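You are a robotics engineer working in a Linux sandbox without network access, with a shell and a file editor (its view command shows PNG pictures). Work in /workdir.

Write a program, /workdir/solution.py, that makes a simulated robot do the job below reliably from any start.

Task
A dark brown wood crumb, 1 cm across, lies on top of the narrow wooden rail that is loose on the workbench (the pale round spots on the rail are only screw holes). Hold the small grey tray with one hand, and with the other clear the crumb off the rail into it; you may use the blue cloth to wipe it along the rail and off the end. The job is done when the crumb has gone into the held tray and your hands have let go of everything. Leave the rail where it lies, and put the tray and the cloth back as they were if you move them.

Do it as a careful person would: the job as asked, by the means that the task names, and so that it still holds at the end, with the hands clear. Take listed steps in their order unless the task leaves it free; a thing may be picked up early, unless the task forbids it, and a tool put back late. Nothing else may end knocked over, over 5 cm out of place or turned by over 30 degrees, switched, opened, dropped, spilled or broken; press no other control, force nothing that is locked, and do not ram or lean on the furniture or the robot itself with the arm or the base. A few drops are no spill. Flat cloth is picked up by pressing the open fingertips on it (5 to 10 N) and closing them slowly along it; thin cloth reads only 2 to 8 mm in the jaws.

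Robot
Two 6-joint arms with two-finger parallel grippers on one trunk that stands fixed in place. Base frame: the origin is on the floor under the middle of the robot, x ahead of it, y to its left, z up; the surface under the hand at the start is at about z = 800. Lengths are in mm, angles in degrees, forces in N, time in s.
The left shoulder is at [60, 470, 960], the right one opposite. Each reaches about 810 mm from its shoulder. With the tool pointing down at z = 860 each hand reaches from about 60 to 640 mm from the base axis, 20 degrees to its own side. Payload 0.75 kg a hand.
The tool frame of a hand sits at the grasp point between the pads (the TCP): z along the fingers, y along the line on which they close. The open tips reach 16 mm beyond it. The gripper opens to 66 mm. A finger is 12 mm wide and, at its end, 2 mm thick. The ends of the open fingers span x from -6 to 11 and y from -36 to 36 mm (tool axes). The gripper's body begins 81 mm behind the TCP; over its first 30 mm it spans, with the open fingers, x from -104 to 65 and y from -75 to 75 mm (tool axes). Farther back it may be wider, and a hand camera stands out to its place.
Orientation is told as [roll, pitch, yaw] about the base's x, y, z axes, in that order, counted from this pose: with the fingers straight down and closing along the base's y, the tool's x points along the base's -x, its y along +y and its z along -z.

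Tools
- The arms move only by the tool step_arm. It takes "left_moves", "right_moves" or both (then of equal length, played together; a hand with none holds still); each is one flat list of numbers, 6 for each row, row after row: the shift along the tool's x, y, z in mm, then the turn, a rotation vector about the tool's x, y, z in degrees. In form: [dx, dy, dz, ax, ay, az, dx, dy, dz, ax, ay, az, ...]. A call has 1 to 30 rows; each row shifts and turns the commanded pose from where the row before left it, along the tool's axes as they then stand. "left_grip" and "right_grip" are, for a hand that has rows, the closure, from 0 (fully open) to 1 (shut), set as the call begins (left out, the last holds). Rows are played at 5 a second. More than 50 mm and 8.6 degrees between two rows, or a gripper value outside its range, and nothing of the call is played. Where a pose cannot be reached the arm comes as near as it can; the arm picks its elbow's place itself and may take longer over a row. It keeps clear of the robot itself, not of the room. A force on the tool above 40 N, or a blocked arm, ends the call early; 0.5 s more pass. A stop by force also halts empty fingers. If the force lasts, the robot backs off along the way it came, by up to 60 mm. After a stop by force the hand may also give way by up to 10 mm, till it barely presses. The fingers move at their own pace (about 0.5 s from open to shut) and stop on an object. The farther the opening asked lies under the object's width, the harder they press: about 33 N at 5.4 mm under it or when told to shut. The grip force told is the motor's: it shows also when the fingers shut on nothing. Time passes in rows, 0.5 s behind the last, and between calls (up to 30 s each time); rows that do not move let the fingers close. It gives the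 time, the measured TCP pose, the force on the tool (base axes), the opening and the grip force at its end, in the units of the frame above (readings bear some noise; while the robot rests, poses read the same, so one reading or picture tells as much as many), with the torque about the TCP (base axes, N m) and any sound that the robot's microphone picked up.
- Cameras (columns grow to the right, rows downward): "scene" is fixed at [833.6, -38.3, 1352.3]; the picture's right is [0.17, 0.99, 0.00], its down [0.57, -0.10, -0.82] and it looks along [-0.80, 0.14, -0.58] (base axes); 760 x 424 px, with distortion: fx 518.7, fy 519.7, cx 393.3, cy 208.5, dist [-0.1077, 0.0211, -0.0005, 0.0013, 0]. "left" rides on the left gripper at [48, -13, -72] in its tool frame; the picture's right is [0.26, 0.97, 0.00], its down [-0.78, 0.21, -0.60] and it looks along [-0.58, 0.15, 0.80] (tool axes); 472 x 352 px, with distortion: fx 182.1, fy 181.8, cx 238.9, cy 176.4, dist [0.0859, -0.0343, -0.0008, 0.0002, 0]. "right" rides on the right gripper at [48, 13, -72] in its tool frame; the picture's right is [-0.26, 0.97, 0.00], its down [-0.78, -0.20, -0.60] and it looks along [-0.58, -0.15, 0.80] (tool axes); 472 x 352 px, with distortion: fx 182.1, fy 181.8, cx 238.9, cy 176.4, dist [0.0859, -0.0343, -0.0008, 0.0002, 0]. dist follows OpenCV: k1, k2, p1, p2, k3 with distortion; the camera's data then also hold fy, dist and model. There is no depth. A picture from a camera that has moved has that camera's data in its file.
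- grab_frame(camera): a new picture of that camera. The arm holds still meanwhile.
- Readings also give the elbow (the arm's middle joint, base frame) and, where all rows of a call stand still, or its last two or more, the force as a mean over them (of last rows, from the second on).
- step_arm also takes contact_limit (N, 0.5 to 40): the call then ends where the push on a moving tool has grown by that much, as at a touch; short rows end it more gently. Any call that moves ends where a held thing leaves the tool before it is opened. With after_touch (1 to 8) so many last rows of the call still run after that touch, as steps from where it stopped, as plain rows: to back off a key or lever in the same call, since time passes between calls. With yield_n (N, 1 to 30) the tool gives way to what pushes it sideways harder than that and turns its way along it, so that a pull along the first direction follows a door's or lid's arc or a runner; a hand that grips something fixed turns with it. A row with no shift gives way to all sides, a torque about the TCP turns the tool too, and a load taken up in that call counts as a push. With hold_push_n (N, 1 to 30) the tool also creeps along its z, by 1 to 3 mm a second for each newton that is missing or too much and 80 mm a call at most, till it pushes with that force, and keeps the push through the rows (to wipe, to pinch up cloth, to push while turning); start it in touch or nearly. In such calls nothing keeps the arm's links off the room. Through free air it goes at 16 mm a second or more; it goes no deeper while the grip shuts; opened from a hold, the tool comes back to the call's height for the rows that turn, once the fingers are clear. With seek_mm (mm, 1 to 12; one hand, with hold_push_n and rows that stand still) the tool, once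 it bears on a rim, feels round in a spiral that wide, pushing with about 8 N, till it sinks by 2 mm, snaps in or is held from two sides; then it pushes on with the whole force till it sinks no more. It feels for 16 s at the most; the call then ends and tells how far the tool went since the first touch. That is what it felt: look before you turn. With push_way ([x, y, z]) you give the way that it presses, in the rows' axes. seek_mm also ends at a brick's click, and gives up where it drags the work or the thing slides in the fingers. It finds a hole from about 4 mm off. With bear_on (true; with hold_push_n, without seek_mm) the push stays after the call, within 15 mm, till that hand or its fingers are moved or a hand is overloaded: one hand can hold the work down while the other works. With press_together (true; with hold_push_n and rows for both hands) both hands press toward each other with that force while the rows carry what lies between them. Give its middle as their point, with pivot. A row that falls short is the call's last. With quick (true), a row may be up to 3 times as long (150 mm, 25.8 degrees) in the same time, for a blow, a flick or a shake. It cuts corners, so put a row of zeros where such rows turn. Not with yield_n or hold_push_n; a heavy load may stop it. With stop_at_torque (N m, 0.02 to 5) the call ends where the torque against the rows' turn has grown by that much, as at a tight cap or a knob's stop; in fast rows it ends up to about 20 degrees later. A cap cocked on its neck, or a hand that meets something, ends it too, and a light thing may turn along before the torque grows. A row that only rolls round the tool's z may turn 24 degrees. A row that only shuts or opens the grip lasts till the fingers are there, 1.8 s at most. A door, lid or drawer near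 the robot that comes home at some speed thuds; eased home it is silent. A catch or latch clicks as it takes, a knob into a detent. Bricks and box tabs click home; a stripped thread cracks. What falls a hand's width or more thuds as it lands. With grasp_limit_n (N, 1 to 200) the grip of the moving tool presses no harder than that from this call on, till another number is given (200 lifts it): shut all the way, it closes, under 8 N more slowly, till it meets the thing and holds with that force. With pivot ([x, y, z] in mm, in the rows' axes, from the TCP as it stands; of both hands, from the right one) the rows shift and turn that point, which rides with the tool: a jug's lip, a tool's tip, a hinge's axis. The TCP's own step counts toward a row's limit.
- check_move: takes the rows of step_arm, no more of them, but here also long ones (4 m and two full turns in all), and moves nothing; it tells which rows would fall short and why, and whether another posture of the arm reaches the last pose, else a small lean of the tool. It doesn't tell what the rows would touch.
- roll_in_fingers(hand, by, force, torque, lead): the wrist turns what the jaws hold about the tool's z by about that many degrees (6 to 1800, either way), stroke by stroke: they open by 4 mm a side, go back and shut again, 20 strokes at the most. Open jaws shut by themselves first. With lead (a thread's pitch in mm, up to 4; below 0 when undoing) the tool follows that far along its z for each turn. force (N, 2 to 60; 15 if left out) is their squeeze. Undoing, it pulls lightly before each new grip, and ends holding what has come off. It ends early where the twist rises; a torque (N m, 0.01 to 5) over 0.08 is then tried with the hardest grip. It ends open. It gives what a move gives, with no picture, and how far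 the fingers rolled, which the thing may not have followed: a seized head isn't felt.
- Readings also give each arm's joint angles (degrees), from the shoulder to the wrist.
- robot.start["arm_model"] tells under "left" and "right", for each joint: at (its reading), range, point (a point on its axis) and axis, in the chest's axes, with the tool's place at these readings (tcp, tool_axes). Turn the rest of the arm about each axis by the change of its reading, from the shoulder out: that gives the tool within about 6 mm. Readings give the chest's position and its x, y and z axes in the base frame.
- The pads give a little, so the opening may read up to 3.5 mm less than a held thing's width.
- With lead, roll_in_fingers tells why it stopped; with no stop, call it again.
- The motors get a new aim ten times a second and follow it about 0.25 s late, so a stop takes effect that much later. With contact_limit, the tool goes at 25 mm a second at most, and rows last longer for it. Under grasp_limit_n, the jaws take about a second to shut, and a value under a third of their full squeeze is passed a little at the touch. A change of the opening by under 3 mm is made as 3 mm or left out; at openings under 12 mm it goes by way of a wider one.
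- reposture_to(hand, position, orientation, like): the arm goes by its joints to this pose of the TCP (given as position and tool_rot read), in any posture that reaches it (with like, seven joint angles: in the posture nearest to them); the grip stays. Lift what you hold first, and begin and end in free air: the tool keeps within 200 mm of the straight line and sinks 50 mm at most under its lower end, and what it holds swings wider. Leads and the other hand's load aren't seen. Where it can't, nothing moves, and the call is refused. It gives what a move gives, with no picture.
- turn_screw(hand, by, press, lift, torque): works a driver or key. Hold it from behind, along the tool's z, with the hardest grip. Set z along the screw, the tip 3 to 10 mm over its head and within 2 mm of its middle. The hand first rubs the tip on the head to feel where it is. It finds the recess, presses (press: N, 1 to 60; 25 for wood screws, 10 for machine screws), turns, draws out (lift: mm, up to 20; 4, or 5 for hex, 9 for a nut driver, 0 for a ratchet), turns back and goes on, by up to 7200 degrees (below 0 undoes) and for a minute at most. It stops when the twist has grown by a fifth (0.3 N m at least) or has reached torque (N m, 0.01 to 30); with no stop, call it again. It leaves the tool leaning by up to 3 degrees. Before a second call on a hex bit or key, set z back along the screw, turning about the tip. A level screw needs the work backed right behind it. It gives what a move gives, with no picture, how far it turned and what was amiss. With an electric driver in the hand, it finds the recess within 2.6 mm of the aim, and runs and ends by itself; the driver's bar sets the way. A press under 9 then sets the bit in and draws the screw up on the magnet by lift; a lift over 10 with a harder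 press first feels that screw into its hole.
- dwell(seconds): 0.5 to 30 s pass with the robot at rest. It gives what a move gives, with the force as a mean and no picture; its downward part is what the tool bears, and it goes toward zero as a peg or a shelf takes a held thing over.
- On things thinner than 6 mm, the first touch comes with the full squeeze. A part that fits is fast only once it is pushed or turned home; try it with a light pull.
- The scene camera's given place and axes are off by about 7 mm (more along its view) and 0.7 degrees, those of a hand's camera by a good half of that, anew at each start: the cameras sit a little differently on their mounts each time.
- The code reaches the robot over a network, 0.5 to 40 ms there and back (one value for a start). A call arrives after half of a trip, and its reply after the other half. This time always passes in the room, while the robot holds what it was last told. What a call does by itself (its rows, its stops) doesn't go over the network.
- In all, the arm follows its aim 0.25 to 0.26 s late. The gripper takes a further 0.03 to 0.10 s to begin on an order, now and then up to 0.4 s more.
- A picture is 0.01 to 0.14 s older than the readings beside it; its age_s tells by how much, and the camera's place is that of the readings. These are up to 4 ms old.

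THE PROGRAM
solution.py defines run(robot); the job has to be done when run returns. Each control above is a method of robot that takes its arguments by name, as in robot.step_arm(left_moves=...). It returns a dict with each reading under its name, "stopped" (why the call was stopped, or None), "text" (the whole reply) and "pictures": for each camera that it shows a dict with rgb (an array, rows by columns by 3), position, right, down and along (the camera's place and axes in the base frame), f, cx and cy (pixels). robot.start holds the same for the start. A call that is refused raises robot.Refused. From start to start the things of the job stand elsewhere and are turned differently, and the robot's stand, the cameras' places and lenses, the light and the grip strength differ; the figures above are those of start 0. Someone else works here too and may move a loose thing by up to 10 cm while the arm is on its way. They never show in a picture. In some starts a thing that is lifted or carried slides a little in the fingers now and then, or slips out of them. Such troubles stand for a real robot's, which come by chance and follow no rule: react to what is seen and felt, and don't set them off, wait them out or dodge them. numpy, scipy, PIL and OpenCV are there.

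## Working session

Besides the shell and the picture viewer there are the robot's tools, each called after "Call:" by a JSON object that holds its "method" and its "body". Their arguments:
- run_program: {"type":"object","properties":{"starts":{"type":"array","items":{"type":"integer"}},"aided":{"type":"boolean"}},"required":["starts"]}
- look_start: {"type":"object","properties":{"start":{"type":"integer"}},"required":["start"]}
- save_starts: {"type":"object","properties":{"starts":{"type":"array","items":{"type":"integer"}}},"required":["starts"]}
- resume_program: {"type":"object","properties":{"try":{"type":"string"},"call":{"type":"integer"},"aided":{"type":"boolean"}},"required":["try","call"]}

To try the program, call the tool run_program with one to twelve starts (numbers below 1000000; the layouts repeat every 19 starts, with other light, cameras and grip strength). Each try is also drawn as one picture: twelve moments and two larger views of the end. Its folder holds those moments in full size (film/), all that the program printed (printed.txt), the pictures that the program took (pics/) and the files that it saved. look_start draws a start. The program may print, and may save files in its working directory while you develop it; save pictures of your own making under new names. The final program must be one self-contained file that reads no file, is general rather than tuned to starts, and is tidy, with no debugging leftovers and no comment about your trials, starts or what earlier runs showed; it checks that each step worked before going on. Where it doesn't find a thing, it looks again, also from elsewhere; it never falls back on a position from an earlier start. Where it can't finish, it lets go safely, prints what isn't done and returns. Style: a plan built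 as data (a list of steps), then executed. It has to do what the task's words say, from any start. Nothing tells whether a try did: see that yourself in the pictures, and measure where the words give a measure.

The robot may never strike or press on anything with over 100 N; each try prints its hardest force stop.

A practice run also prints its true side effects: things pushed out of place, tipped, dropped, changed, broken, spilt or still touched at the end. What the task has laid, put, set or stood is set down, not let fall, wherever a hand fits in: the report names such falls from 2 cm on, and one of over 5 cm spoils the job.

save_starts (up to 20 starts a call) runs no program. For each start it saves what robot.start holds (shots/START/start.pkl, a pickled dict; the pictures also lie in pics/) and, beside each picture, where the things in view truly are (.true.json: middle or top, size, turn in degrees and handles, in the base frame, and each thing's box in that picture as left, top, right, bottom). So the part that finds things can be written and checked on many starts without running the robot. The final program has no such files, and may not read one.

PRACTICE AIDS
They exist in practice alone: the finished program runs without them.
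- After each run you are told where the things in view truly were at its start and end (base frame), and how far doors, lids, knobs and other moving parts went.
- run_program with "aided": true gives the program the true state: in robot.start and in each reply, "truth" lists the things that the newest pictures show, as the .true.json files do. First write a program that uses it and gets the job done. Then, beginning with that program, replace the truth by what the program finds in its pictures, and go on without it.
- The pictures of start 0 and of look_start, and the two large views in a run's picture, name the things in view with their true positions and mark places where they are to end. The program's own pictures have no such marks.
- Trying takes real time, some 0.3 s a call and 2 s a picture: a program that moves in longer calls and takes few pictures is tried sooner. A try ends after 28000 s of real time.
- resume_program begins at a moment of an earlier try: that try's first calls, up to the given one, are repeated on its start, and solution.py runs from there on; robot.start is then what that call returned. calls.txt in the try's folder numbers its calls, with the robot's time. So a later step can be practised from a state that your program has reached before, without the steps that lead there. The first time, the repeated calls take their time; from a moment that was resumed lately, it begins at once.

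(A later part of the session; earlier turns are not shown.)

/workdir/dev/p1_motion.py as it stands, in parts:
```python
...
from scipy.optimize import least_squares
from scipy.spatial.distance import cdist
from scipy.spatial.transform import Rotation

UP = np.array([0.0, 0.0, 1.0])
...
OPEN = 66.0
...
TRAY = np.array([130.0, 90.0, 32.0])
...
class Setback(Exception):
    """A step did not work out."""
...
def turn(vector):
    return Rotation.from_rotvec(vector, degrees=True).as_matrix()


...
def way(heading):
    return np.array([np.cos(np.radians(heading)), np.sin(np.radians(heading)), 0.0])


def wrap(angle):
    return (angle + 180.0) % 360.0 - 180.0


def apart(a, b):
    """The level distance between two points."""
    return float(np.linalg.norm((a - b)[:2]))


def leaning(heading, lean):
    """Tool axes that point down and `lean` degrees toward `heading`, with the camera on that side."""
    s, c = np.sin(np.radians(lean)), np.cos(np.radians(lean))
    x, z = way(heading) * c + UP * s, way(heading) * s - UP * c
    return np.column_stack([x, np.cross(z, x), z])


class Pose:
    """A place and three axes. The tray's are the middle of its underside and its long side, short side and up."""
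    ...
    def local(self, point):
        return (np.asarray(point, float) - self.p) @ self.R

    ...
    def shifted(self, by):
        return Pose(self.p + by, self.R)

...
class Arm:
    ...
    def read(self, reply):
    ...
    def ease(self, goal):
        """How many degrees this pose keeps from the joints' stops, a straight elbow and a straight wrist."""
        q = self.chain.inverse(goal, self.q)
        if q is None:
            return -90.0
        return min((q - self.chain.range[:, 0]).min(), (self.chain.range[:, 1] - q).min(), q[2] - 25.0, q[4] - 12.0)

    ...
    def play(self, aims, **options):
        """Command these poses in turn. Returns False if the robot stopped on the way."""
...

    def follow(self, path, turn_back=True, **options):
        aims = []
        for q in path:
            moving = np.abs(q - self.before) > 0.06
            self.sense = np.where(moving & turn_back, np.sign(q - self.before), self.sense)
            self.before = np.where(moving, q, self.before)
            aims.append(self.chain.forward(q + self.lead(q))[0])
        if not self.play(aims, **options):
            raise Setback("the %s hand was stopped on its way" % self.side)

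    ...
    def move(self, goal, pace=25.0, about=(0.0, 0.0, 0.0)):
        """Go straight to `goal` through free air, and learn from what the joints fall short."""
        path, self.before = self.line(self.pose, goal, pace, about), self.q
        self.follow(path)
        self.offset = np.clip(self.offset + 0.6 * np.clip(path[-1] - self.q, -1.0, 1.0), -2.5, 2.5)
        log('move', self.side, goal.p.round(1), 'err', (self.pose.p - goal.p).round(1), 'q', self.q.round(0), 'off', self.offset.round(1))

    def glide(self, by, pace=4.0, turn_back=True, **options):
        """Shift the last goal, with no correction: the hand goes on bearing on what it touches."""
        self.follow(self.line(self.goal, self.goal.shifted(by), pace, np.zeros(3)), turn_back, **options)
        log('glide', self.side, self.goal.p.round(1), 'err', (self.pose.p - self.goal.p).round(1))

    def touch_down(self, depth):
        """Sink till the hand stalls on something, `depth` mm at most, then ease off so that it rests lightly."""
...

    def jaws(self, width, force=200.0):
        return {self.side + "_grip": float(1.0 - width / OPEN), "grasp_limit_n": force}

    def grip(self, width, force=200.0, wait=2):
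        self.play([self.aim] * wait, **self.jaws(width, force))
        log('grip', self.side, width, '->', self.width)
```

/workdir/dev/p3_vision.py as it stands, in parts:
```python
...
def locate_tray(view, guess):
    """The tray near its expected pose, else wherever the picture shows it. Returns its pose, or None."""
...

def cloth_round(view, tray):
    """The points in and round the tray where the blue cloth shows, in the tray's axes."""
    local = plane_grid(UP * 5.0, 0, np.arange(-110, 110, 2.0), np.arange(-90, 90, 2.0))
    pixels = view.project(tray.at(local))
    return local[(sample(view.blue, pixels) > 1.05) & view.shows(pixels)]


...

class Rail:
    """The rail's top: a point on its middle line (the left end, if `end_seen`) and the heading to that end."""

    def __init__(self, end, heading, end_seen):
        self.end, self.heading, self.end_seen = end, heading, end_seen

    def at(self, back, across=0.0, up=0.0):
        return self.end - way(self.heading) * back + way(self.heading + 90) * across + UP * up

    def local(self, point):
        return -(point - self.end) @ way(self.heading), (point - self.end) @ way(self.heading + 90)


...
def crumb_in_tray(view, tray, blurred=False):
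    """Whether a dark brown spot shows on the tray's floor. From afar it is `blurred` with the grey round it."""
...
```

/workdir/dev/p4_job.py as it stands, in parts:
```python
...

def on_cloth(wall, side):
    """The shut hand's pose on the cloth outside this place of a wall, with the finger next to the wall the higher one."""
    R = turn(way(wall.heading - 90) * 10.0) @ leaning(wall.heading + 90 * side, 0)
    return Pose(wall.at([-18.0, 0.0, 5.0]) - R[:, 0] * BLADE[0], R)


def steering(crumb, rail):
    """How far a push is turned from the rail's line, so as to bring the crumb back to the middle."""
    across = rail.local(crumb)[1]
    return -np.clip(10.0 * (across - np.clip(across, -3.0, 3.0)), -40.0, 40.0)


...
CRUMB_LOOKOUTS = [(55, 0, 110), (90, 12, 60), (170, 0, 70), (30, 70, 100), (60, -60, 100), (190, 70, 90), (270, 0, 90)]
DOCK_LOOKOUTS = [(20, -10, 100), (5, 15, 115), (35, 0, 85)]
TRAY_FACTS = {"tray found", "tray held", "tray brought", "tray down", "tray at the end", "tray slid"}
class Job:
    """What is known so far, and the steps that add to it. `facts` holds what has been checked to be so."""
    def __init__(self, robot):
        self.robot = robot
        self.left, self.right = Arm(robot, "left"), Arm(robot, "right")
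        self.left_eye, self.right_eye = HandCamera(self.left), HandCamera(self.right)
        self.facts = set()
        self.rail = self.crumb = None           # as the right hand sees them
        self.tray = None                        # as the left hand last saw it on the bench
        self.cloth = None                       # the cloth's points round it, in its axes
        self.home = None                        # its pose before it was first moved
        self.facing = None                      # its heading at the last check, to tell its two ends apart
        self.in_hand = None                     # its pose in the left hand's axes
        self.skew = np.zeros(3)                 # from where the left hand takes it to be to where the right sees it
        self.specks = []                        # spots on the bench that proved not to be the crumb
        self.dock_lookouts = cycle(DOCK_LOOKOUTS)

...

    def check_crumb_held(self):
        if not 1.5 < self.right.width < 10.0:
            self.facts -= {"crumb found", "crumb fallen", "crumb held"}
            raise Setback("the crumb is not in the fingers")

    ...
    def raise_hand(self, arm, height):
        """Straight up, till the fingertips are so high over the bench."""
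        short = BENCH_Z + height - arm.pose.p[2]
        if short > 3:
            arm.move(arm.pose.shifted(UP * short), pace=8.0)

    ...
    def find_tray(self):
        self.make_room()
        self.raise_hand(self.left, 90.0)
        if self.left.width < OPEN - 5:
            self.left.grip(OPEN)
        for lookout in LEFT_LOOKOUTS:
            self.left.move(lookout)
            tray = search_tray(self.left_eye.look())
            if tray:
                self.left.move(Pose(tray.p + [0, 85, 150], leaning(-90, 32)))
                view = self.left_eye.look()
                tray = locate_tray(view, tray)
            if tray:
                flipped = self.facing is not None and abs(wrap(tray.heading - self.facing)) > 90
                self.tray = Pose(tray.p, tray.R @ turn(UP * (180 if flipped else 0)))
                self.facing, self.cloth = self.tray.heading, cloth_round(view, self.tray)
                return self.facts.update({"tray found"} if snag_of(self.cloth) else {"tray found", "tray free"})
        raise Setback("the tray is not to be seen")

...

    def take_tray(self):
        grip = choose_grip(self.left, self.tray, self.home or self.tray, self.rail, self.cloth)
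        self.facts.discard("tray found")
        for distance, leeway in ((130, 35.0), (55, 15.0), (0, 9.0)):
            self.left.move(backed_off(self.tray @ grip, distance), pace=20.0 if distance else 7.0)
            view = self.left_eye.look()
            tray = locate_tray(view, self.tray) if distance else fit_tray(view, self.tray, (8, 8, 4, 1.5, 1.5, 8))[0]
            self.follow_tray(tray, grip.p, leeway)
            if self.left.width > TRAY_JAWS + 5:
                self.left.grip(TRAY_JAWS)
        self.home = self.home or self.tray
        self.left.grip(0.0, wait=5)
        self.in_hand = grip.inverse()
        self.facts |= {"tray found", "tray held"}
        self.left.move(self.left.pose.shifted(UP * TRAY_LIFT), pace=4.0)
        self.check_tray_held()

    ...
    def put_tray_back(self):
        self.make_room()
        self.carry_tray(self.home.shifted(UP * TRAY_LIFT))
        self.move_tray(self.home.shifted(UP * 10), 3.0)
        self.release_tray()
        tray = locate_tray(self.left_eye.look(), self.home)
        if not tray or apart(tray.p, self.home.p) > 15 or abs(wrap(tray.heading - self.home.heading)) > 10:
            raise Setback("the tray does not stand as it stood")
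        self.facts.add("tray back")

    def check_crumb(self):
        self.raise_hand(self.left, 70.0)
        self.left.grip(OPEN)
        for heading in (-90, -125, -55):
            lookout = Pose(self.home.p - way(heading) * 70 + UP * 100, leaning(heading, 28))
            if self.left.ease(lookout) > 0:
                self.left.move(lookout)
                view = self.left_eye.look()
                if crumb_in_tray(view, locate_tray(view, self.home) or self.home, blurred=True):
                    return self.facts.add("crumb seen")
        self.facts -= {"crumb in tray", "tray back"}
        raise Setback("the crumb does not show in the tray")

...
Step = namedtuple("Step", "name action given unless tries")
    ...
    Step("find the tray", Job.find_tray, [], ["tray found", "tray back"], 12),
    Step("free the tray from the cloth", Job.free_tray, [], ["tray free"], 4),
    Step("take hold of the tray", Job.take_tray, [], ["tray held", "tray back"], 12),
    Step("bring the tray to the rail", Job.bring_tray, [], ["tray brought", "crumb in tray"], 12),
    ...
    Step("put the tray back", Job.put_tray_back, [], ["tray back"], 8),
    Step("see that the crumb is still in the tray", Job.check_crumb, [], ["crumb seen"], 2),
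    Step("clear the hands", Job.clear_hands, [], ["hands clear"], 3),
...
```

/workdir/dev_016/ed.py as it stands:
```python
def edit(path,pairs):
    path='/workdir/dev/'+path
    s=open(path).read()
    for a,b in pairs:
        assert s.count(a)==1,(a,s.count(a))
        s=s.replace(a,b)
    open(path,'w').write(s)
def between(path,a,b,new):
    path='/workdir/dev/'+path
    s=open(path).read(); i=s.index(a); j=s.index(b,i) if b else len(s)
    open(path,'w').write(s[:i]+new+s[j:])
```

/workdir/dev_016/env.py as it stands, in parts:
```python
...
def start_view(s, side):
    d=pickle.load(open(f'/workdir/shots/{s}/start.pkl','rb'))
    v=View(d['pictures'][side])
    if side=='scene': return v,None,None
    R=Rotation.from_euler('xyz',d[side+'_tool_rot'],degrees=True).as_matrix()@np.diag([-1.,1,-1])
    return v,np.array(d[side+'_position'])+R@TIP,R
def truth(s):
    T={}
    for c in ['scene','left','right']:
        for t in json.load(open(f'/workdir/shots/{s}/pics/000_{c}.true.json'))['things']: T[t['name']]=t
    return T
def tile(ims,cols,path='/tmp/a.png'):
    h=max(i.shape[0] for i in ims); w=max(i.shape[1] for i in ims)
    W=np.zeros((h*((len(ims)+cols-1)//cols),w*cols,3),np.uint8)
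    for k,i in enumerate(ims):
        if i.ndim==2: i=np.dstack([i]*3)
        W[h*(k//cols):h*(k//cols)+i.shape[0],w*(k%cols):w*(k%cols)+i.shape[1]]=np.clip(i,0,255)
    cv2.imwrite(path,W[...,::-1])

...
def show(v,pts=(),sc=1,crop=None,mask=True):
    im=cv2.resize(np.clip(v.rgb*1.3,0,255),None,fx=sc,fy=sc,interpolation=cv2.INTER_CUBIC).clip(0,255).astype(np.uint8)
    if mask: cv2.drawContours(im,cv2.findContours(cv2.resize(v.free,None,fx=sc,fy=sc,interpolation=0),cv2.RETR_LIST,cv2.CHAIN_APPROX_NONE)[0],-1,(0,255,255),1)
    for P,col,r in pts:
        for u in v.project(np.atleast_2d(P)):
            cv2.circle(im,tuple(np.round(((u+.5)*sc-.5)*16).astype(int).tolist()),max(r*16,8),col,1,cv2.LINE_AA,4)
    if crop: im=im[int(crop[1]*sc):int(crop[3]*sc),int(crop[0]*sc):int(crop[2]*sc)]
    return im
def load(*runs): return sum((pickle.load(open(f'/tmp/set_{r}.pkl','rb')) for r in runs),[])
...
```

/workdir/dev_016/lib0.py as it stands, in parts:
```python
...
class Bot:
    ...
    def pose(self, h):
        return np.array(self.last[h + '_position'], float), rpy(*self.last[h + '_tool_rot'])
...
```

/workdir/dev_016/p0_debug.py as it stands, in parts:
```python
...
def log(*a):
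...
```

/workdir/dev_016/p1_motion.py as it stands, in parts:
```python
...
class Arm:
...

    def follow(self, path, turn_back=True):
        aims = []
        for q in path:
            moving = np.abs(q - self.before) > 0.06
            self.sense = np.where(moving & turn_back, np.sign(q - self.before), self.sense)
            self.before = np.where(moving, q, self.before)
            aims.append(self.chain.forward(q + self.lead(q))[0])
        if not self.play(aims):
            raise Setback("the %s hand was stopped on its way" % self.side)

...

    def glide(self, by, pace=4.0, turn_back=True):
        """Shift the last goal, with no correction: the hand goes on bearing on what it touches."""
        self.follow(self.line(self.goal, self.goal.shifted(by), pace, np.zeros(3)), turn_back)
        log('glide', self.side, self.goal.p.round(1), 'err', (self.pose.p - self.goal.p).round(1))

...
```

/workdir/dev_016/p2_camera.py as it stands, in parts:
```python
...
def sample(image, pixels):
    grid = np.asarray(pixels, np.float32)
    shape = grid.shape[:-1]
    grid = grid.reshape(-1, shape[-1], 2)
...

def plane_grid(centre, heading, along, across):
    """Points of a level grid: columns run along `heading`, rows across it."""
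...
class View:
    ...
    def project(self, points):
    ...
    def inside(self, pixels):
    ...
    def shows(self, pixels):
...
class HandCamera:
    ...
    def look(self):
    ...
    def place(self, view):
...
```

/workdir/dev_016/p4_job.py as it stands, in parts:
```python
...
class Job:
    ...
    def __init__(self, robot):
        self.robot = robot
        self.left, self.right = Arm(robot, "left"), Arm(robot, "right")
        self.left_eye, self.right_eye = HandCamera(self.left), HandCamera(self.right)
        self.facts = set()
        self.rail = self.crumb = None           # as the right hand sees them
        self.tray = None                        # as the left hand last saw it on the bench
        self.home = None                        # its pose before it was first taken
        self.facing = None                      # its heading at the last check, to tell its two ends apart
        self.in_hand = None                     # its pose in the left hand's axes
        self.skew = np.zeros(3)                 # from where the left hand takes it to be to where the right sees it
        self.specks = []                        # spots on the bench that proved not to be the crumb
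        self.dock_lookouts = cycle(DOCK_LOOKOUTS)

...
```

View /tmp/a.png

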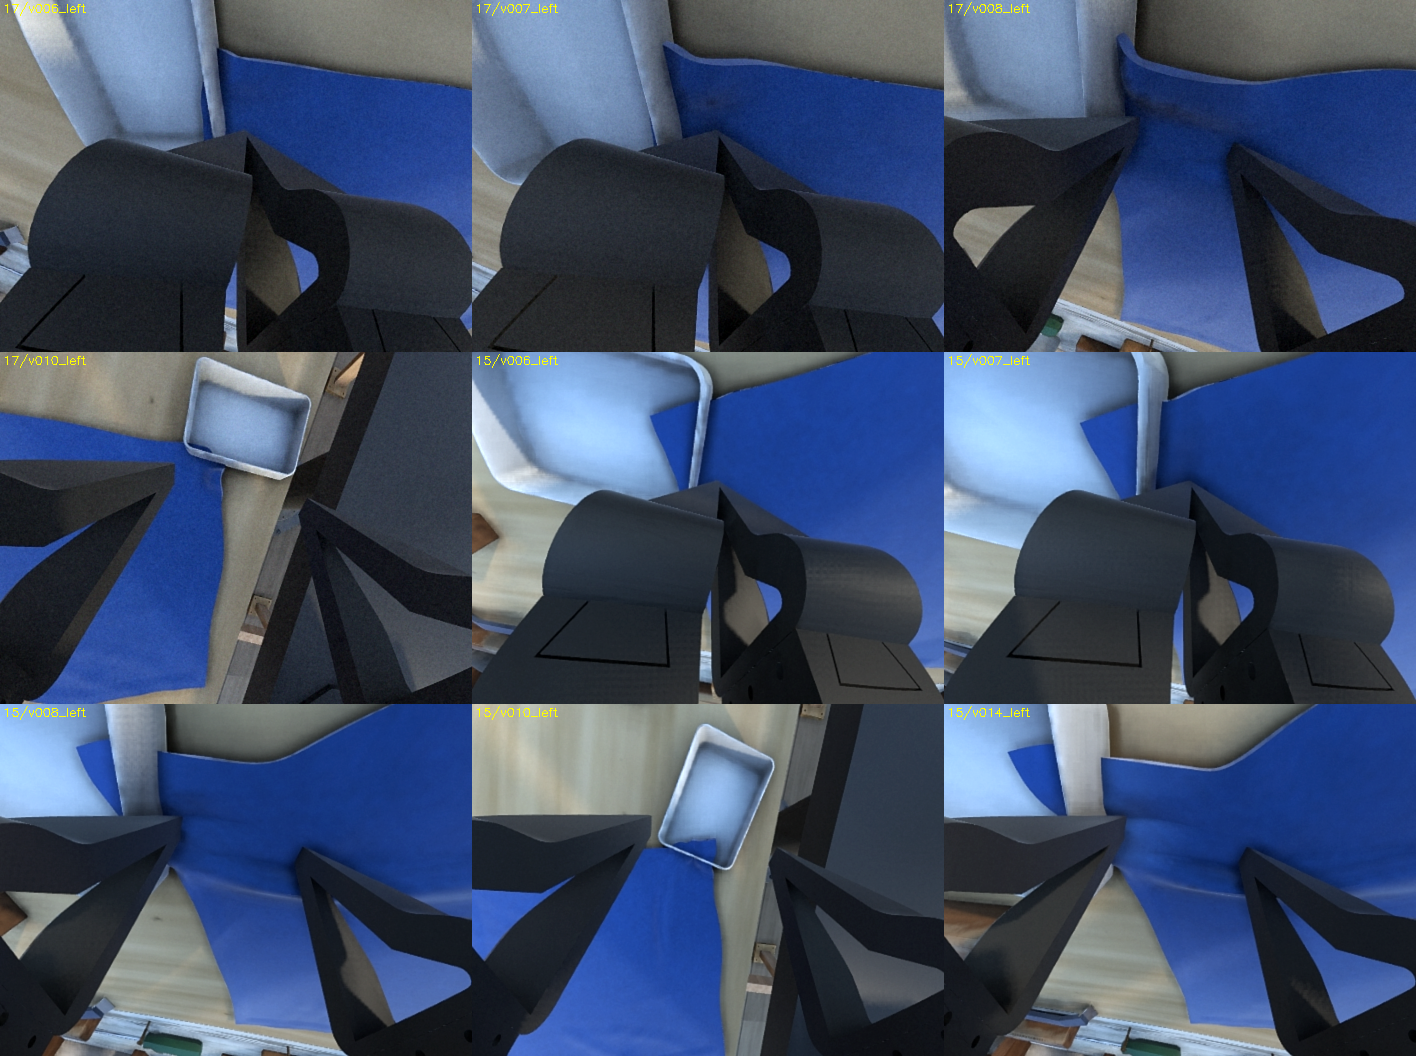

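```bash
cd /workdir; cat > dev/cl.py <<'EOF'
exec(open('/workdir/dev/env.py').read())
for r in sys.argv[1:]:
    print(r); last=None
    for f in sorted(glob.glob(f'/workdir/runs/{r}/v*.pkl')):
        T={t['name']:t for t in pickle.load(open(f,'rb'))['truth'] or []}
        if 'microfibre cloth' in T and 'screw tray' in T:
            t,c=T['screw tray'],T['microfibre cloth']
            s=(np.array(t['centre']).astype(int).tolist(),int(t['yaw']),t['tilt'],'corner',Pose(np.array(t['centre'])-UP*16,turn(UP*t['yaw'])).local(c['own_corners'][3]).round().astype(int).tolist(),'mid',np.array(c['centre'][:2]).astype(int).tolist(),c['lies_open'])
            if s!=last: print(' ',f.split('/')[-1][1:6],*s)
            last=s
EOF
python3 dev/cl.py 016_start15 016_start17 017_start15
```

```text
016_start15
  001_r [328, 136, 816] -102 0 corner [-31, -17, 7] mid [449, 350] 1.0
  008_l [329, 136, 834] -102 1 corner [-31, -17, 6] mid [449, 349] 1.0
  009_l [400, 88, 828] -92 1 corner [-30, -17, 7] mid [466, 320] 1.0
  010_r [400, 87, 828] -92 1 corner [-31, -17, 7] mid [466, 320] 1.0
  011_r [400, 87, 828] -92 1 corner [-31, -16, 7] mid [466, 320] 1.0
  012_r [425, 58, 832] -91 6 corner [-32, -17, 18] mid [473, 294] 1.0
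  013_r [426, 53, 816] -91 0 corner [-32, -17, 15] mid [474, 292] 1.0
  014_r [424, 39, 816] -91 0 corner [-32, -17, 14] mid [474, 279] 1.0
  015_l [424, 37, 816] -91 0 corner [-31, -17, 14] mid [474, 277] 1.0
  016_r [425, 36, 816] -91 0 corner [-31, -18, 14] mid [474, 276] 1.0
  019_l [425, 36, 816] -91 0 corner [-31, -17, 14] mid [474, 275] 1.0
  026_l [330, 141, 831] -101 2 corner [-31, -12, 10] mid [458, 290] 0.8
  027_l [328, 137, 822] -100 5 corner [-32, -7, 41] mid [457, 290] 0.78
016_start17
  001_r [323, 132, 816] 24 0 corner [10, 39, 7] mid [449, 350] 1.0
  008_l [322, 133, 837] 24 2 corner [9, 38, 6] mid [449, 347] 0.99
  009_l [419, 89, 833] 94 3 corner [16, 41, 16] mid [433, 302] 0.93
  011_r [418, 89, 833] 94 3 corner [16, 40, 16] mid [433, 302] 0.93
  012_r [426, 50, 835] 90 6 corner [16, 41, 19] mid [426, 274] 0.94
  013_r [428, 43, 816] 90 0 corner [16, 40, 14] mid [426, 271] 0.95
  014_l [429, 42, 816] 90 0 corner [17, 41, 14] mid [426, 270] 0.95
  015_r [429, 41, 816] 90 0 corner [17, 40, 14] mid [426, 270] 0.95
  017_r [429, 41, 816] 90 0 corner [16, 40, 14] mid [426, 269] 0.95
  018_l [429, 40, 816] 90 0 corner [17, 40, 14] mid [426, 269] 0.95
  023_r [430, 40, 816] 90 0 corner [17, 41, 14] mid [426, 269] 0.95
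  025_l [321, 132, 834] 24 5 corner [19, 40, 14] mid [421, 279] 0.84
  026_l [322, 121, 822] 22 8 corner [41, 40, 20] mid [422, 277] 0.86
017_start15
  001_r [328, 136, 816] -102 0 corner [-31, -17, 7] mid [449, 350] 1.0
  007_l [328, 136, 816] -102 0 corner [-31, -16, 7] mid [449, 350] 1.0
  008_l [314, 74, 818] -104 2 corner [-32, -16, 11] mid [430, 299] 0.97
  009_l [316, 74, 818] -104 2 corner [-34, -16, 21] mid [429, 297] 0.98
  013_l [316, 75, 818] -104 1 corner [-34, -16, 21] mid [428, 296] 0.98
  014_l [306, 14, 818] -104 2 corner [-33, -17, 18] mid [413, 242] 0.96
  015_l [307, 14, 818] -105 2 corner [-35, -17, 23] mid [412, 240] 0.97
  020_l [309, 13, 836] -104 2 corner [-35, -16, 24] mid [411, 239] 0.97
  021_l [395, 82, 833] -93 1 corner [-36, -19, 24] mid [418, 244] 0.86
  022_r [396, 82, 833] -93 1 corner [-35, -19, 24] mid [418, 244] 0.86
  024_r [423, 56, 836] -91 7 corner [-36, -21, 30] mid [428, 242] 0.76
  025_r [425, 53, 822] -91 6 corner [-36, -17, 34] mid [429, 241] 0.76
  026_r [422, 41, 823] -91 6 corner [-37, -17, 34] mid [429, 239] 0.76
  027_l [420, 37, 823] -91 6 corner [-37, -17, 34] mid [429, 239] 0.76
  030_r [421, 37, 822] -91 6 corner [-37, -18, 35] mid [429, 239] 0.76
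  034_r [421, 37, 822] -91 6 corner [-37, -17, 35] mid [429, 239] 0.76
  036_r [421, 37, 822] -91 5 corner [-37, -17, 35] mid [429, 239] 0.76
  038_l [329, 135, 834] -101 1 corner [-36, -19, 23] mid [413, 256] 0.73
  039_l [327, 136, 824] -94 7 corner [-71, 17, 77] mid [411, 259] 0.72
  040_l [327, 136, 824] -94 7 corner [-73, 19, 77] mid [411, 259] 0.72
```

View /workdir/runs/017_start15/film.png

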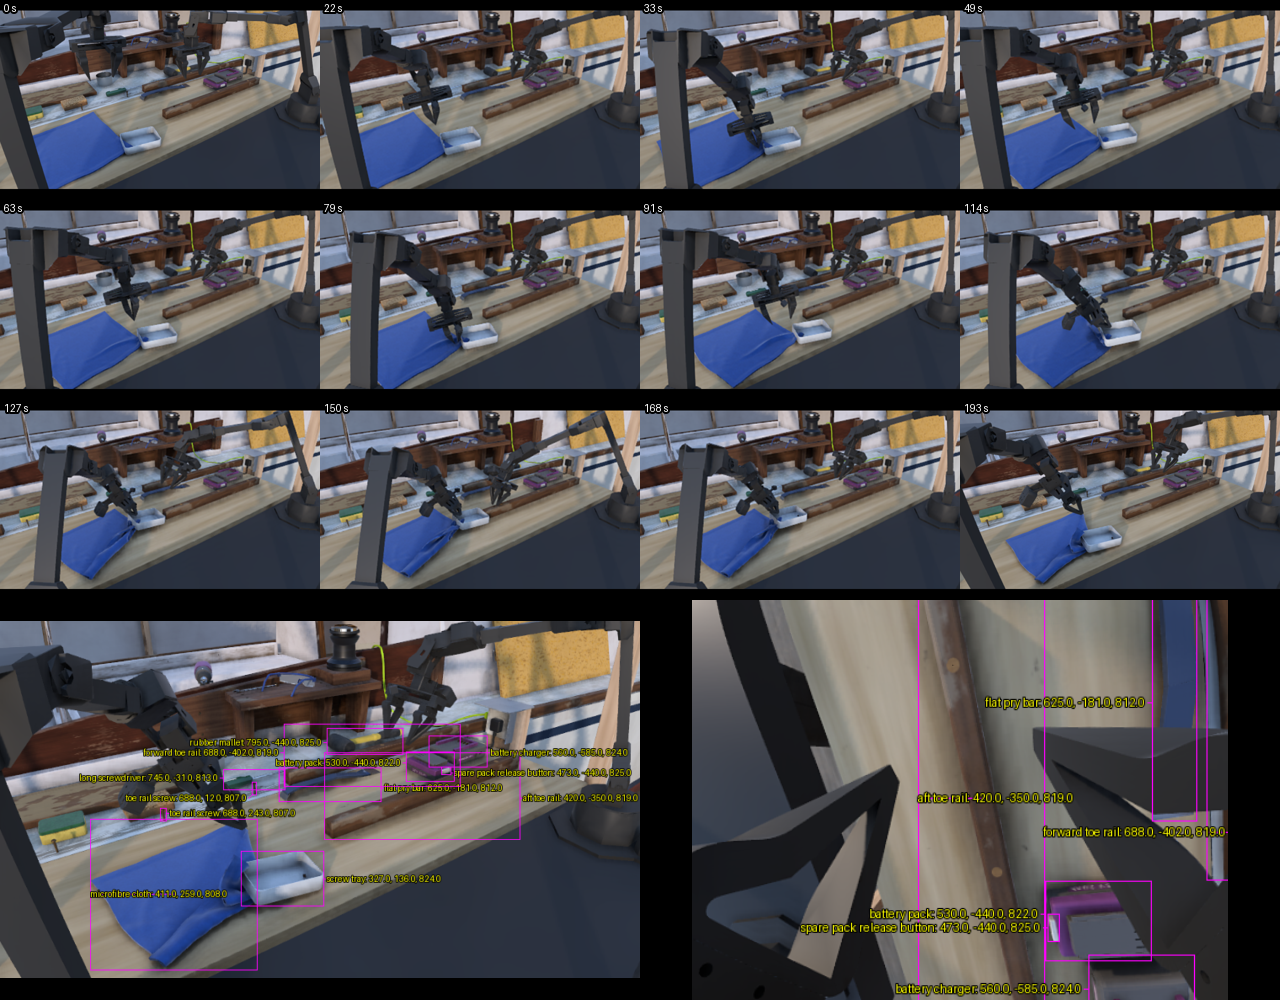

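```bash
cd /workdir; cat > /tmp/e5.py <<'EOF'
exec(open('/workdir/dev/ed.py').read())
between('p3_vision.py','def cloth_round','class Rail:','''def cloth_round(view, point, reach):
    """The points within `reach` of `point` that the blue cloth is seen to cover. Only its largest patch counts."""
    grid = plane_grid(point + UP * 5.0, 0, *[np.arange(-reach, reach, 2.0)] * 2)
    pixels = view.project(grid)
    patches = ndimage.label(ndimage.binary_opening((sample(view.blue, pixels) > 1.05) & view.shows(pixels), np.ones((3, 3))))[0]
    sizes = np.bincount(patches.ravel(), minlength=2)[1:]
    return grid[(patches == sizes.argmax() + 1) & (sizes.max() > 50)]


def far_corner(view, point):
    """The cloth's corner that lies farthest from `point`, or None if the picture does not show all round it."""
    cloth = cloth_round(view, point, 620.0)
    if len(cloth) < 1000:
        return None
    corner = cloth[np.linalg.norm(cloth - point, axis=1).argmax()]
    log('far corner', corner, len(cloth))
    return corner if view.shows(view.project([corner + 22.0 * way(angle) for angle in range(0, 360, 30)])).all() else None


''')
edit('p1_motion.py',[('from scipy.spatial.distance import cdist\n',''),
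('''    def follow(self, path, turn_back=True, **options):''','''    def follow(self, path, turn_back=True):'''),
('''        if not self.play(aims, **options):
''','''        if not self.play(aims):
'''),
('pace=4.0, turn_back=True, **options):','pace=4.0, turn_back=True):'),
('np.zeros(3)), turn_back, **options)','np.zeros(3)), turn_back)'),
('''    def jaws(self, width, force=200.0):
        return {self.side + "_grip": float(1.0 - width / OPEN), "grasp_limit_n": force}

    def grip(self, width, force=200.0, wait=2):
        self.play([self.aim] * wait, **self.jaws(width, force))
''','''    def grip(self, width, force=200.0, wait=2):
        self.play([self.aim] * wait, **{self.side + "_grip": float(1.0 - width / OPEN), "grasp_limit_n": force})
''')])
between('p4_job.py','def on_cloth','def steering','')
between('p4_job.py','''                self.facing, self.cloth = self.tray.heading''','    def take_tray','''                self.facing, self.cloth = self.tray.heading, self.tray.local(cloth_round(view, tray.p, 130.0))
                if not self.home and (np.abs(self.cloth[:, :2]) < TRAY[:2] / 2 + 7.0).all(1).any():
                    self.facts.add("cloth at the tray")
                return self.facts.add("tray found")
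        raise Setback("the tray is not to be seen")

    def note_cloth(self):
        """The cloth touches the tray and may come along with it, so see first where its far corner lies."""
        self.facts.discard("tray found")
        for offset in CLOTH_LOOKOUTS:
            lookout = Pose([400.0, self.tray.p[1] + offset, 1060.0], leaning(-90, 30))
            if self.left.ease(lookout) > 0:
                self.left.move(lookout)
                corner = far_corner(self.left_eye.look(), self.tray.p)
                if corner is not None:
                    self.cloth_home = lookout, corner
                    return self.facts.add("cloth noted")
        self.facts.add("cloth unseen")
        raise Setback("the cloth's far corner is not to be seen")

''')
edit('p4_job.py',[
('''    Step("free the tray from the cloth", Job.free_tray, [], ["tray free"], 4),
''','''    Step("note how the cloth lies", Job.note_cloth, ["cloth at the tray"], ["cloth noted", "cloth unseen"], 2),
'''),
('''    Step("see that the crumb is still''','''    Step("draw the cloth back", Job.draw_cloth_back, ["cloth noted"], ["cloth back"], 8),
    Step("see that the crumb is still'''),
('''DOCK_LOOKOUTS =''','''CLOTH_LOOKOUTS = [480, 570, 390, 300, 200]
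DOCK_LOOKOUTS ='''),
('''        self.home = None                        # its pose before it was first moved
''','''        self.home = None                        # its pose before it was first taken
'''),
('''        self.specks = []                        #''','''        self.cloth_home = None                  # a lookout, and where the cloth's far corner showed from there
        self.specks = []                        #'''),
('''        tray = locate_tray(self.left_eye.look(), self.home)
        if not tray or apart(tray.p, self.home.p) > 15 or abs(wrap(tray.heading - self.home.heading)) > 10:
            raise Setback("the tray does not stand as it stood")
        self.facts.add("tray back")
''','''        self.facts.discard("cloth back")
        self.check_tray_home(self.left_eye.look(), 15.0)
        self.facts.add("tray back")

    def draw_cloth_back(self):
        """If the cloth has come along with the tray, press on it near its far corner and slide it back."""
        lookout, home = self.cloth_home
        self.raise_hand(self.left, 120.0)
        self.left.grip(OPEN)
        self.left.move(lookout)
        corner = far_corner(self.left_eye.look(), self.home.p)
        if corner is None:
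            raise Setback("the cloth's far corner is not to be seen")
        if apart(corner, home) < 18:
            return self.facts.add("cloth back")
        spot = corner + (self.home.p - corner) * 90.0 / apart(corner, self.home.p)
        self.left.grip(12.0)
        for height, pace in ((100, 25.0), (28, 10.0)):
            self.left.move(Pose(spot + UP * height, leaning(-90, 8)), pace)
        self.left.touch_down(56.0)
        self.left.glide(-UP * 3.0)
        self.left.glide(home - corner, pace=6.0)
        self.left.move(self.left.pose.shifted(UP * 25), pace=5.0)
'''),
('''                if crumb_in_tray(view, locate_tray(view, self.home) or self.home, blurred=True):
''','''                if crumb_in_tray(view, self.check_tray_home(view, 28.0), blurred=True):
'''),
('''    def check_crumb_held(self):''','''    def check_tray_home(self, view, leeway):
        """The standing tray as this picture shows it, if it is within `leeway` of its old place."""
        tray = locate_tray(view, self.home)
        if not tray or apart(tray.p, self.home.p) > leeway or abs(wrap(tray.heading - self.home.heading)) > leeway * 2 / 3:
            self.facts.discard("tray back")
            raise Setback("the tray does not stand as it stood")
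        return tray

    def check_crumb_held(self):'''),
('''Job.check_crumb, [], ["crumb seen"], 2)''','''Job.check_crumb, [], ["crumb seen"], 4)'''),
])
EOF
python3 /tmp/e5.py && ./build.sh && grep -n "follow_tray" dev/p4_job.py
```

```text
1306 solution.py
168:    def follow_tray(self, tray, point, leeway):
376:            self.follow_tray(tray, grip.p, leeway)
```

Call:
{"method": "run_program", "body": {"starts": [15,17], "aided": true}}

```text
start 15: the program ran to its end; ended at 38 s after 23 calls; force stops 2, the hardest at 48 N; side effects: none; picture: runs/018_start15/film.png
truly, at the start (base frame, mm): screw tray middle [328.0, 136.0, 816.0], turned -102.0 degrees; bung chip middle [420.0, -80.0, 840.0], turned 90.0 degrees; microfibre cloth middle [449.0, 350.0, 803.0], its own corners [[637.0, 206.0, 804.0], [593.0, 527.0, 803.0], [272.0, 488.0, 804.0], [318.0, 170.0, 807.0]], 100% lying open; aft toe rail middle [420.0, -350.0, 819.0], turned 90.0 degrees; flat pry bar middle [625.0, -181.0, 812.0], turned 90.0 degrees; spare pack release button middle [473.0, -440.0, 825.0], slid to -0.0 (shut 0.0, open 4.0); toe rail screw middle [688.0, 12.0, 807.0], turned 90.0 degrees; toe rail screw middle [688.0, 243.0, 807.0], turned 90.0 degrees; battery pack middle [530.0, -440.0, 822.0], turned 180.0 degrees
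truly, at the end (base frame, mm): screw tray middle [328.0, 136.0, 816.0], turned -102.0 degrees; bung chip middle [420.0, -80.0, 840.0], turned 90.0 degrees; aft toe rail middle [420.0, -350.0, 819.0], turned 90.0 degrees; microfibre cloth middle [449.0, 350.0, 803.0], its own corners [[637.0, 206.0, 804.0], [593.0, 527.0, 803.0], [272.0, 488.0, 804.0], [318.0, 170.0, 807.0]], 100% lying open; flat pry bar middle [625.0, -181.0, 812.0], turned 90.0 degrees; spare pack release button middle [473.0, -440.0, 825.0], slid to -0.0 (shut 0.0, open 4.0); battery pack middle [530.0, -440.0, 822.0], turned 180.0 degrees; forward toe rail middle [688.0, -402.0, 819.0], turned 90.0 degrees; toe rail screw middle [688.0, 12.0, 807.0], turned 90.0 degrees; toe rail screw middle [688.0, 243.0, 807.0], turned 90.0 degrees; battery charger middle [560.0, -585.0, 824.0], turned 90.0 degrees; rubber mallet middle [795.0, -440.0, 825.0], turned 93.0 degrees; long screwdriver middle [745.0, -31.0, 813.0], turned -92.0 degrees
truly, parts that move: spare pack release button slides from 0 (shut) to 4 (open) mm: -0 at the start, -0 to -0 on the way, -0 at the end
Setback (note how the cloth lies): the left hand was stopped on its way
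Setback (note how the cloth lies): the left hand was stopped on its way
Not done: note how the cloth lies; take hold of the tray; bring the tray to the rail; find the crumb; hold the tray against the rail's end; sweep the crumb into the tray; put the tray back; see that the crumb is still in the tray; clear the hands

start 17: the program ran to its end; ended at 37 s after 23 calls; force stops 2, the hardest at 51 N; side effects: none; picture: runs/018_start17/film.png
truly, at the start (base frame, mm): screw tray middle [323.0, 132.0, 816.0], turned 24.0 degrees; bung chip middle [420.0, -80.0, 840.0], turned 90.0 degrees; aft toe rail middle [420.0, -350.0, 819.0], turned 90.0 degrees; flat pry bar middle [625.0, -181.0, 812.0], turned 90.0 degrees; microfibre cloth middle [449.0, 350.0, 803.0], its own corners [[636.0, 206.0, 804.0], [593.0, 527.0, 803.0], [272.0, 489.0, 804.0], [316.0, 172.0, 807.0]], 100% lying open; toe rail screw middle [688.0, 12.0, 807.0], turned 90.0 degrees; battery pack middle [530.0, -440.0, 822.0], turned 180.0 degrees
truly, at the end (base frame, mm): screw tray middle [323.0, 132.0, 816.0], turned 24.0 degrees; bung chip middle [420.0, -80.0, 840.0], turned 90.0 degrees; aft toe rail middle [420.0, -350.0, 819.0], turned 90.0 degrees; microfibre cloth middle [449.0, 350.0, 803.0], its own corners [[636.0, 206.0, 804.0], [593.0, 527.0, 803.0], [272.0, 489.0, 804.0], [316.0, 172.0, 807.0]], 100% lying open; flat pry bar middle [625.0, -181.0, 812.0], turned 90.0 degrees; spare pack release button middle [473.0, -440.0, 825.0], slid to -0.0 (shut 0.0, open 4.0); battery pack middle [530.0, -440.0, 822.0], turned 180.0 degrees; forward toe rail middle [688.0, -402.0, 819.0], turned 90.0 degrees; toe rail screw middle [688.0, 12.0, 807.0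], turned 90.0 degrees; toe rail screw middle [688.0, 243.0, 807.0], turned 90.0 degrees; battery charger middle [560.0, -585.0, 824.0], turned 90.0 degrees; long screwdriver middle [745.0, -31.0, 813.0], turned -92.0 degrees
truly, parts that move: spare pack release button slides from 0 (shut) to 4 (open) mm: -0 at the start, -0 to -0 on the way, -0 at the end
Setback (note how the cloth lies): the left hand was stopped on its way
Setback (note how the cloth lies): the left hand was stopped on its way
Not done: note how the cloth lies; take hold of the tray; bring the tray to the rail; find the crumb; hold the tray against the rail's end; sweep the crumb into the tray; put the tray back; see that the crumb is still in the tray; clear the hands
```

```bash
cd /workdir && sed 's/[()]//g; s/  */ /g; s/\[ /[/g' runs/018_start17/log.txt | awk '/STEP note/{n++} n>=1' | cut -c1-260 | head -20; tail -12 runs/018_start17/calls.txt | cut -c1-200; ls runs/018_start17/film
```

```text
STEP note how the cloth lies
STOP left stopped in row 15 left hand: the force on the tool passed its limit at 51 N the readings are from after the stop; the commanded pose is now the measured one
SETBACK the left hand was stopped on its way
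STEP find the tray
move left [410. 270. 1060.] err [-3.7 3.1 -7.9] q [8. -1. 101. 45. 77. 88.] off [-0. 0.3 -0.6 0.5 0.4 0.3]
LOOK 5 left tray [323, 132, 816] 24 0 chip [420, -80, 840] 90 0
search_tray 1.23 [328. 136. 819.2] 18.0
move left [328. 221. 950.] err [1. 1.2 -4.3] q [27. -5. 122. 36. 53. 98.] off [-0. 0.1 -0.8 0.6 0.9 0.4]
LOOK 6 left tray [323, 132, 816] 24 0 chip [420, -80, 840] 90 0
locate_tray [0.99] [321.2 132.2 800.6] 17.5 tilt [-1.6 -0.5]
STEP note how the cloth lies
STOP left stopped in row 15 left hand: the force on the tool passed its limit at 47 N the readings are from after the stop; the commanded pose is now the measured one
SETBACK the left hand was stopped on its way
STEP find the tray
move left [410. 270. 1060.] err [-1.7 2.2 -6.7] q [8. -1. 100. 45. 78. 89.] off [-0.1 0.1 -0.5 0.6 0.3 -0.1]
LOOK 7 left tray [323, 132, 816] 24 0 chip [420, -80, 840] 90 0
search_tray 1.24 [328. 136. 819.2] 18.0
move left [328. 221. 950.] err [1. 0. 0.4] q [27. -6. 122. 36. 54. 98.] off [-0.2 0.1 -0.5 0.8 0.6 -0.1]
LOOK 8 left tray [323, 132, 816] 24 0 chip [420, -80, 840] 90 0
locate_tray [0.99] [321.4 132.2 801.1] 17.9 tilt [-1.4 -0.4]
12 22.6 s step_arm
13 22.6 s grab_frame
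14 24.7 s step_arm
15 24.7 s grab_frame
16 28.3 s step_arm
17 29.3 s dwell
18 31.8 s step_arm
19 31.8 s grab_frame
20 34.0 s step_arm
21 34.0 s grab_frame
22 36.0 s step_arm
23 37.4 s step_arm
00_0s.png
01_7s.png
02_7s.png
03_13s.png
04_19s.png
05_19s.png
06_25s.png
07_25s.png
08_32s.png
09_37s.png
10_37s.png
11_37s.png
```

View /workdir/runs/018_start17/film.png

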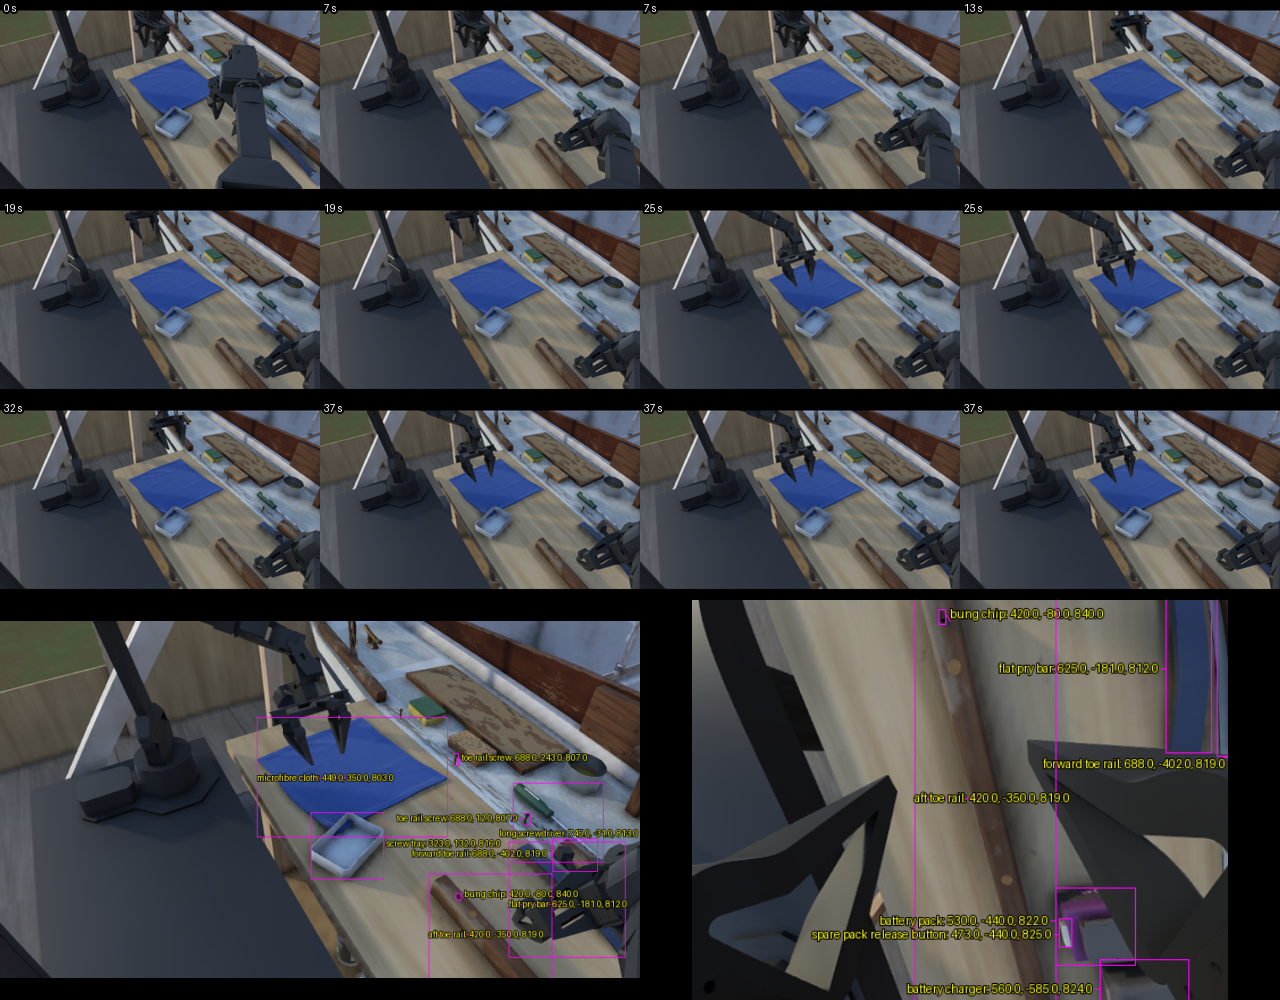

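```bash
cd /workdir; cat > /tmp/c.py <<'EOF'
exec(open('/workdir/dev/env.py').read())
ims=[]
for s in range(19):
    v,_,_=start_view(s,'scene'); T=truth(s); rx,ry=T['aft toe rail']['centre'][:2]
    P=np.array([[rx-90,ry+970,z] for z in (800,1000,1200)],float)
    ins=v.inside(v.project(P))
    c=np.array(T['microfibre cloth']['own_corners'])
    print(s,v.origin.round(),ins.astype(int),v.inside(v.project(c)).astype(int),end=' | ')
    if ins[:2].all():
        G=[np.array([[rx+dx,ry+dy,800] for dx in range(-200,300,50) for dy in range(850,1051,50)],float)]
        im=show(v,[(G[0],(255,0,0),1),(np.array([[rx,ry+900,800.]]),(0,255,0),3)],mask=False); cv2.putText(im,str(s),(5,20),0,.7,(255,255,0),2); ims.append(im)
tile(ims[:4],2)
EOF
python3 /tmp/c.py
```

```text
0 [ 834.  -38. 1352.] [0 0 0] [0 0 1 1] | 1 [ 841.  135. 1410.] [0 0 0] [0 0 1 1] | 2 [ 960. -151. 1378.] [1 1 0] [1 1 1 1] | 3 [  -6.  331. 1535.] [0 0 0] [1 0 0 1] | 4 [ -82.  375. 1545.] [0 0 0] [1 0 0 1] | 5 [ -69.  321. 1513.] [0 0 0] [1 0 0 1] | 6 [ 849.  272. 1499.] [0 0 0] [0 0 1 1] | 7 [ 733.  -50. 1480.] [1 0 0] [0 0 1 1] | 8 [ 732. -228. 1435.] [1 1 0] [1 1 1 1] | 9 [ 833. -144. 1400.] [1 0 0] [0 0 1 1] | 10 [ 991. -514. 1610.] [1 1 1] [1 1 1 1] | 11 [ 772.    8. 1428.] [0 0 0] [0 0 1 1] | 12 [-175.  331. 1485.] [0 0 0] [1 1 0 1] | 13 [ 871.  417. 1460.] [0 0 0] [0 0 1 1] | 14 [ 841.  466. 1379.] [0 0 0] [0 0 1 1] | 15 [-256.  427. 1326.] [0 0 0] [1 1 0 1] | 16 [ 778. -237. 1338.] [1 1 0] [1 0 1 1] | 17 [  14. -377. 1500.] [1 1 0] [1 1 1 1] | 18 [ 790.  224. 1456.] [0 0 0] [0 0 0 1] | 
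```

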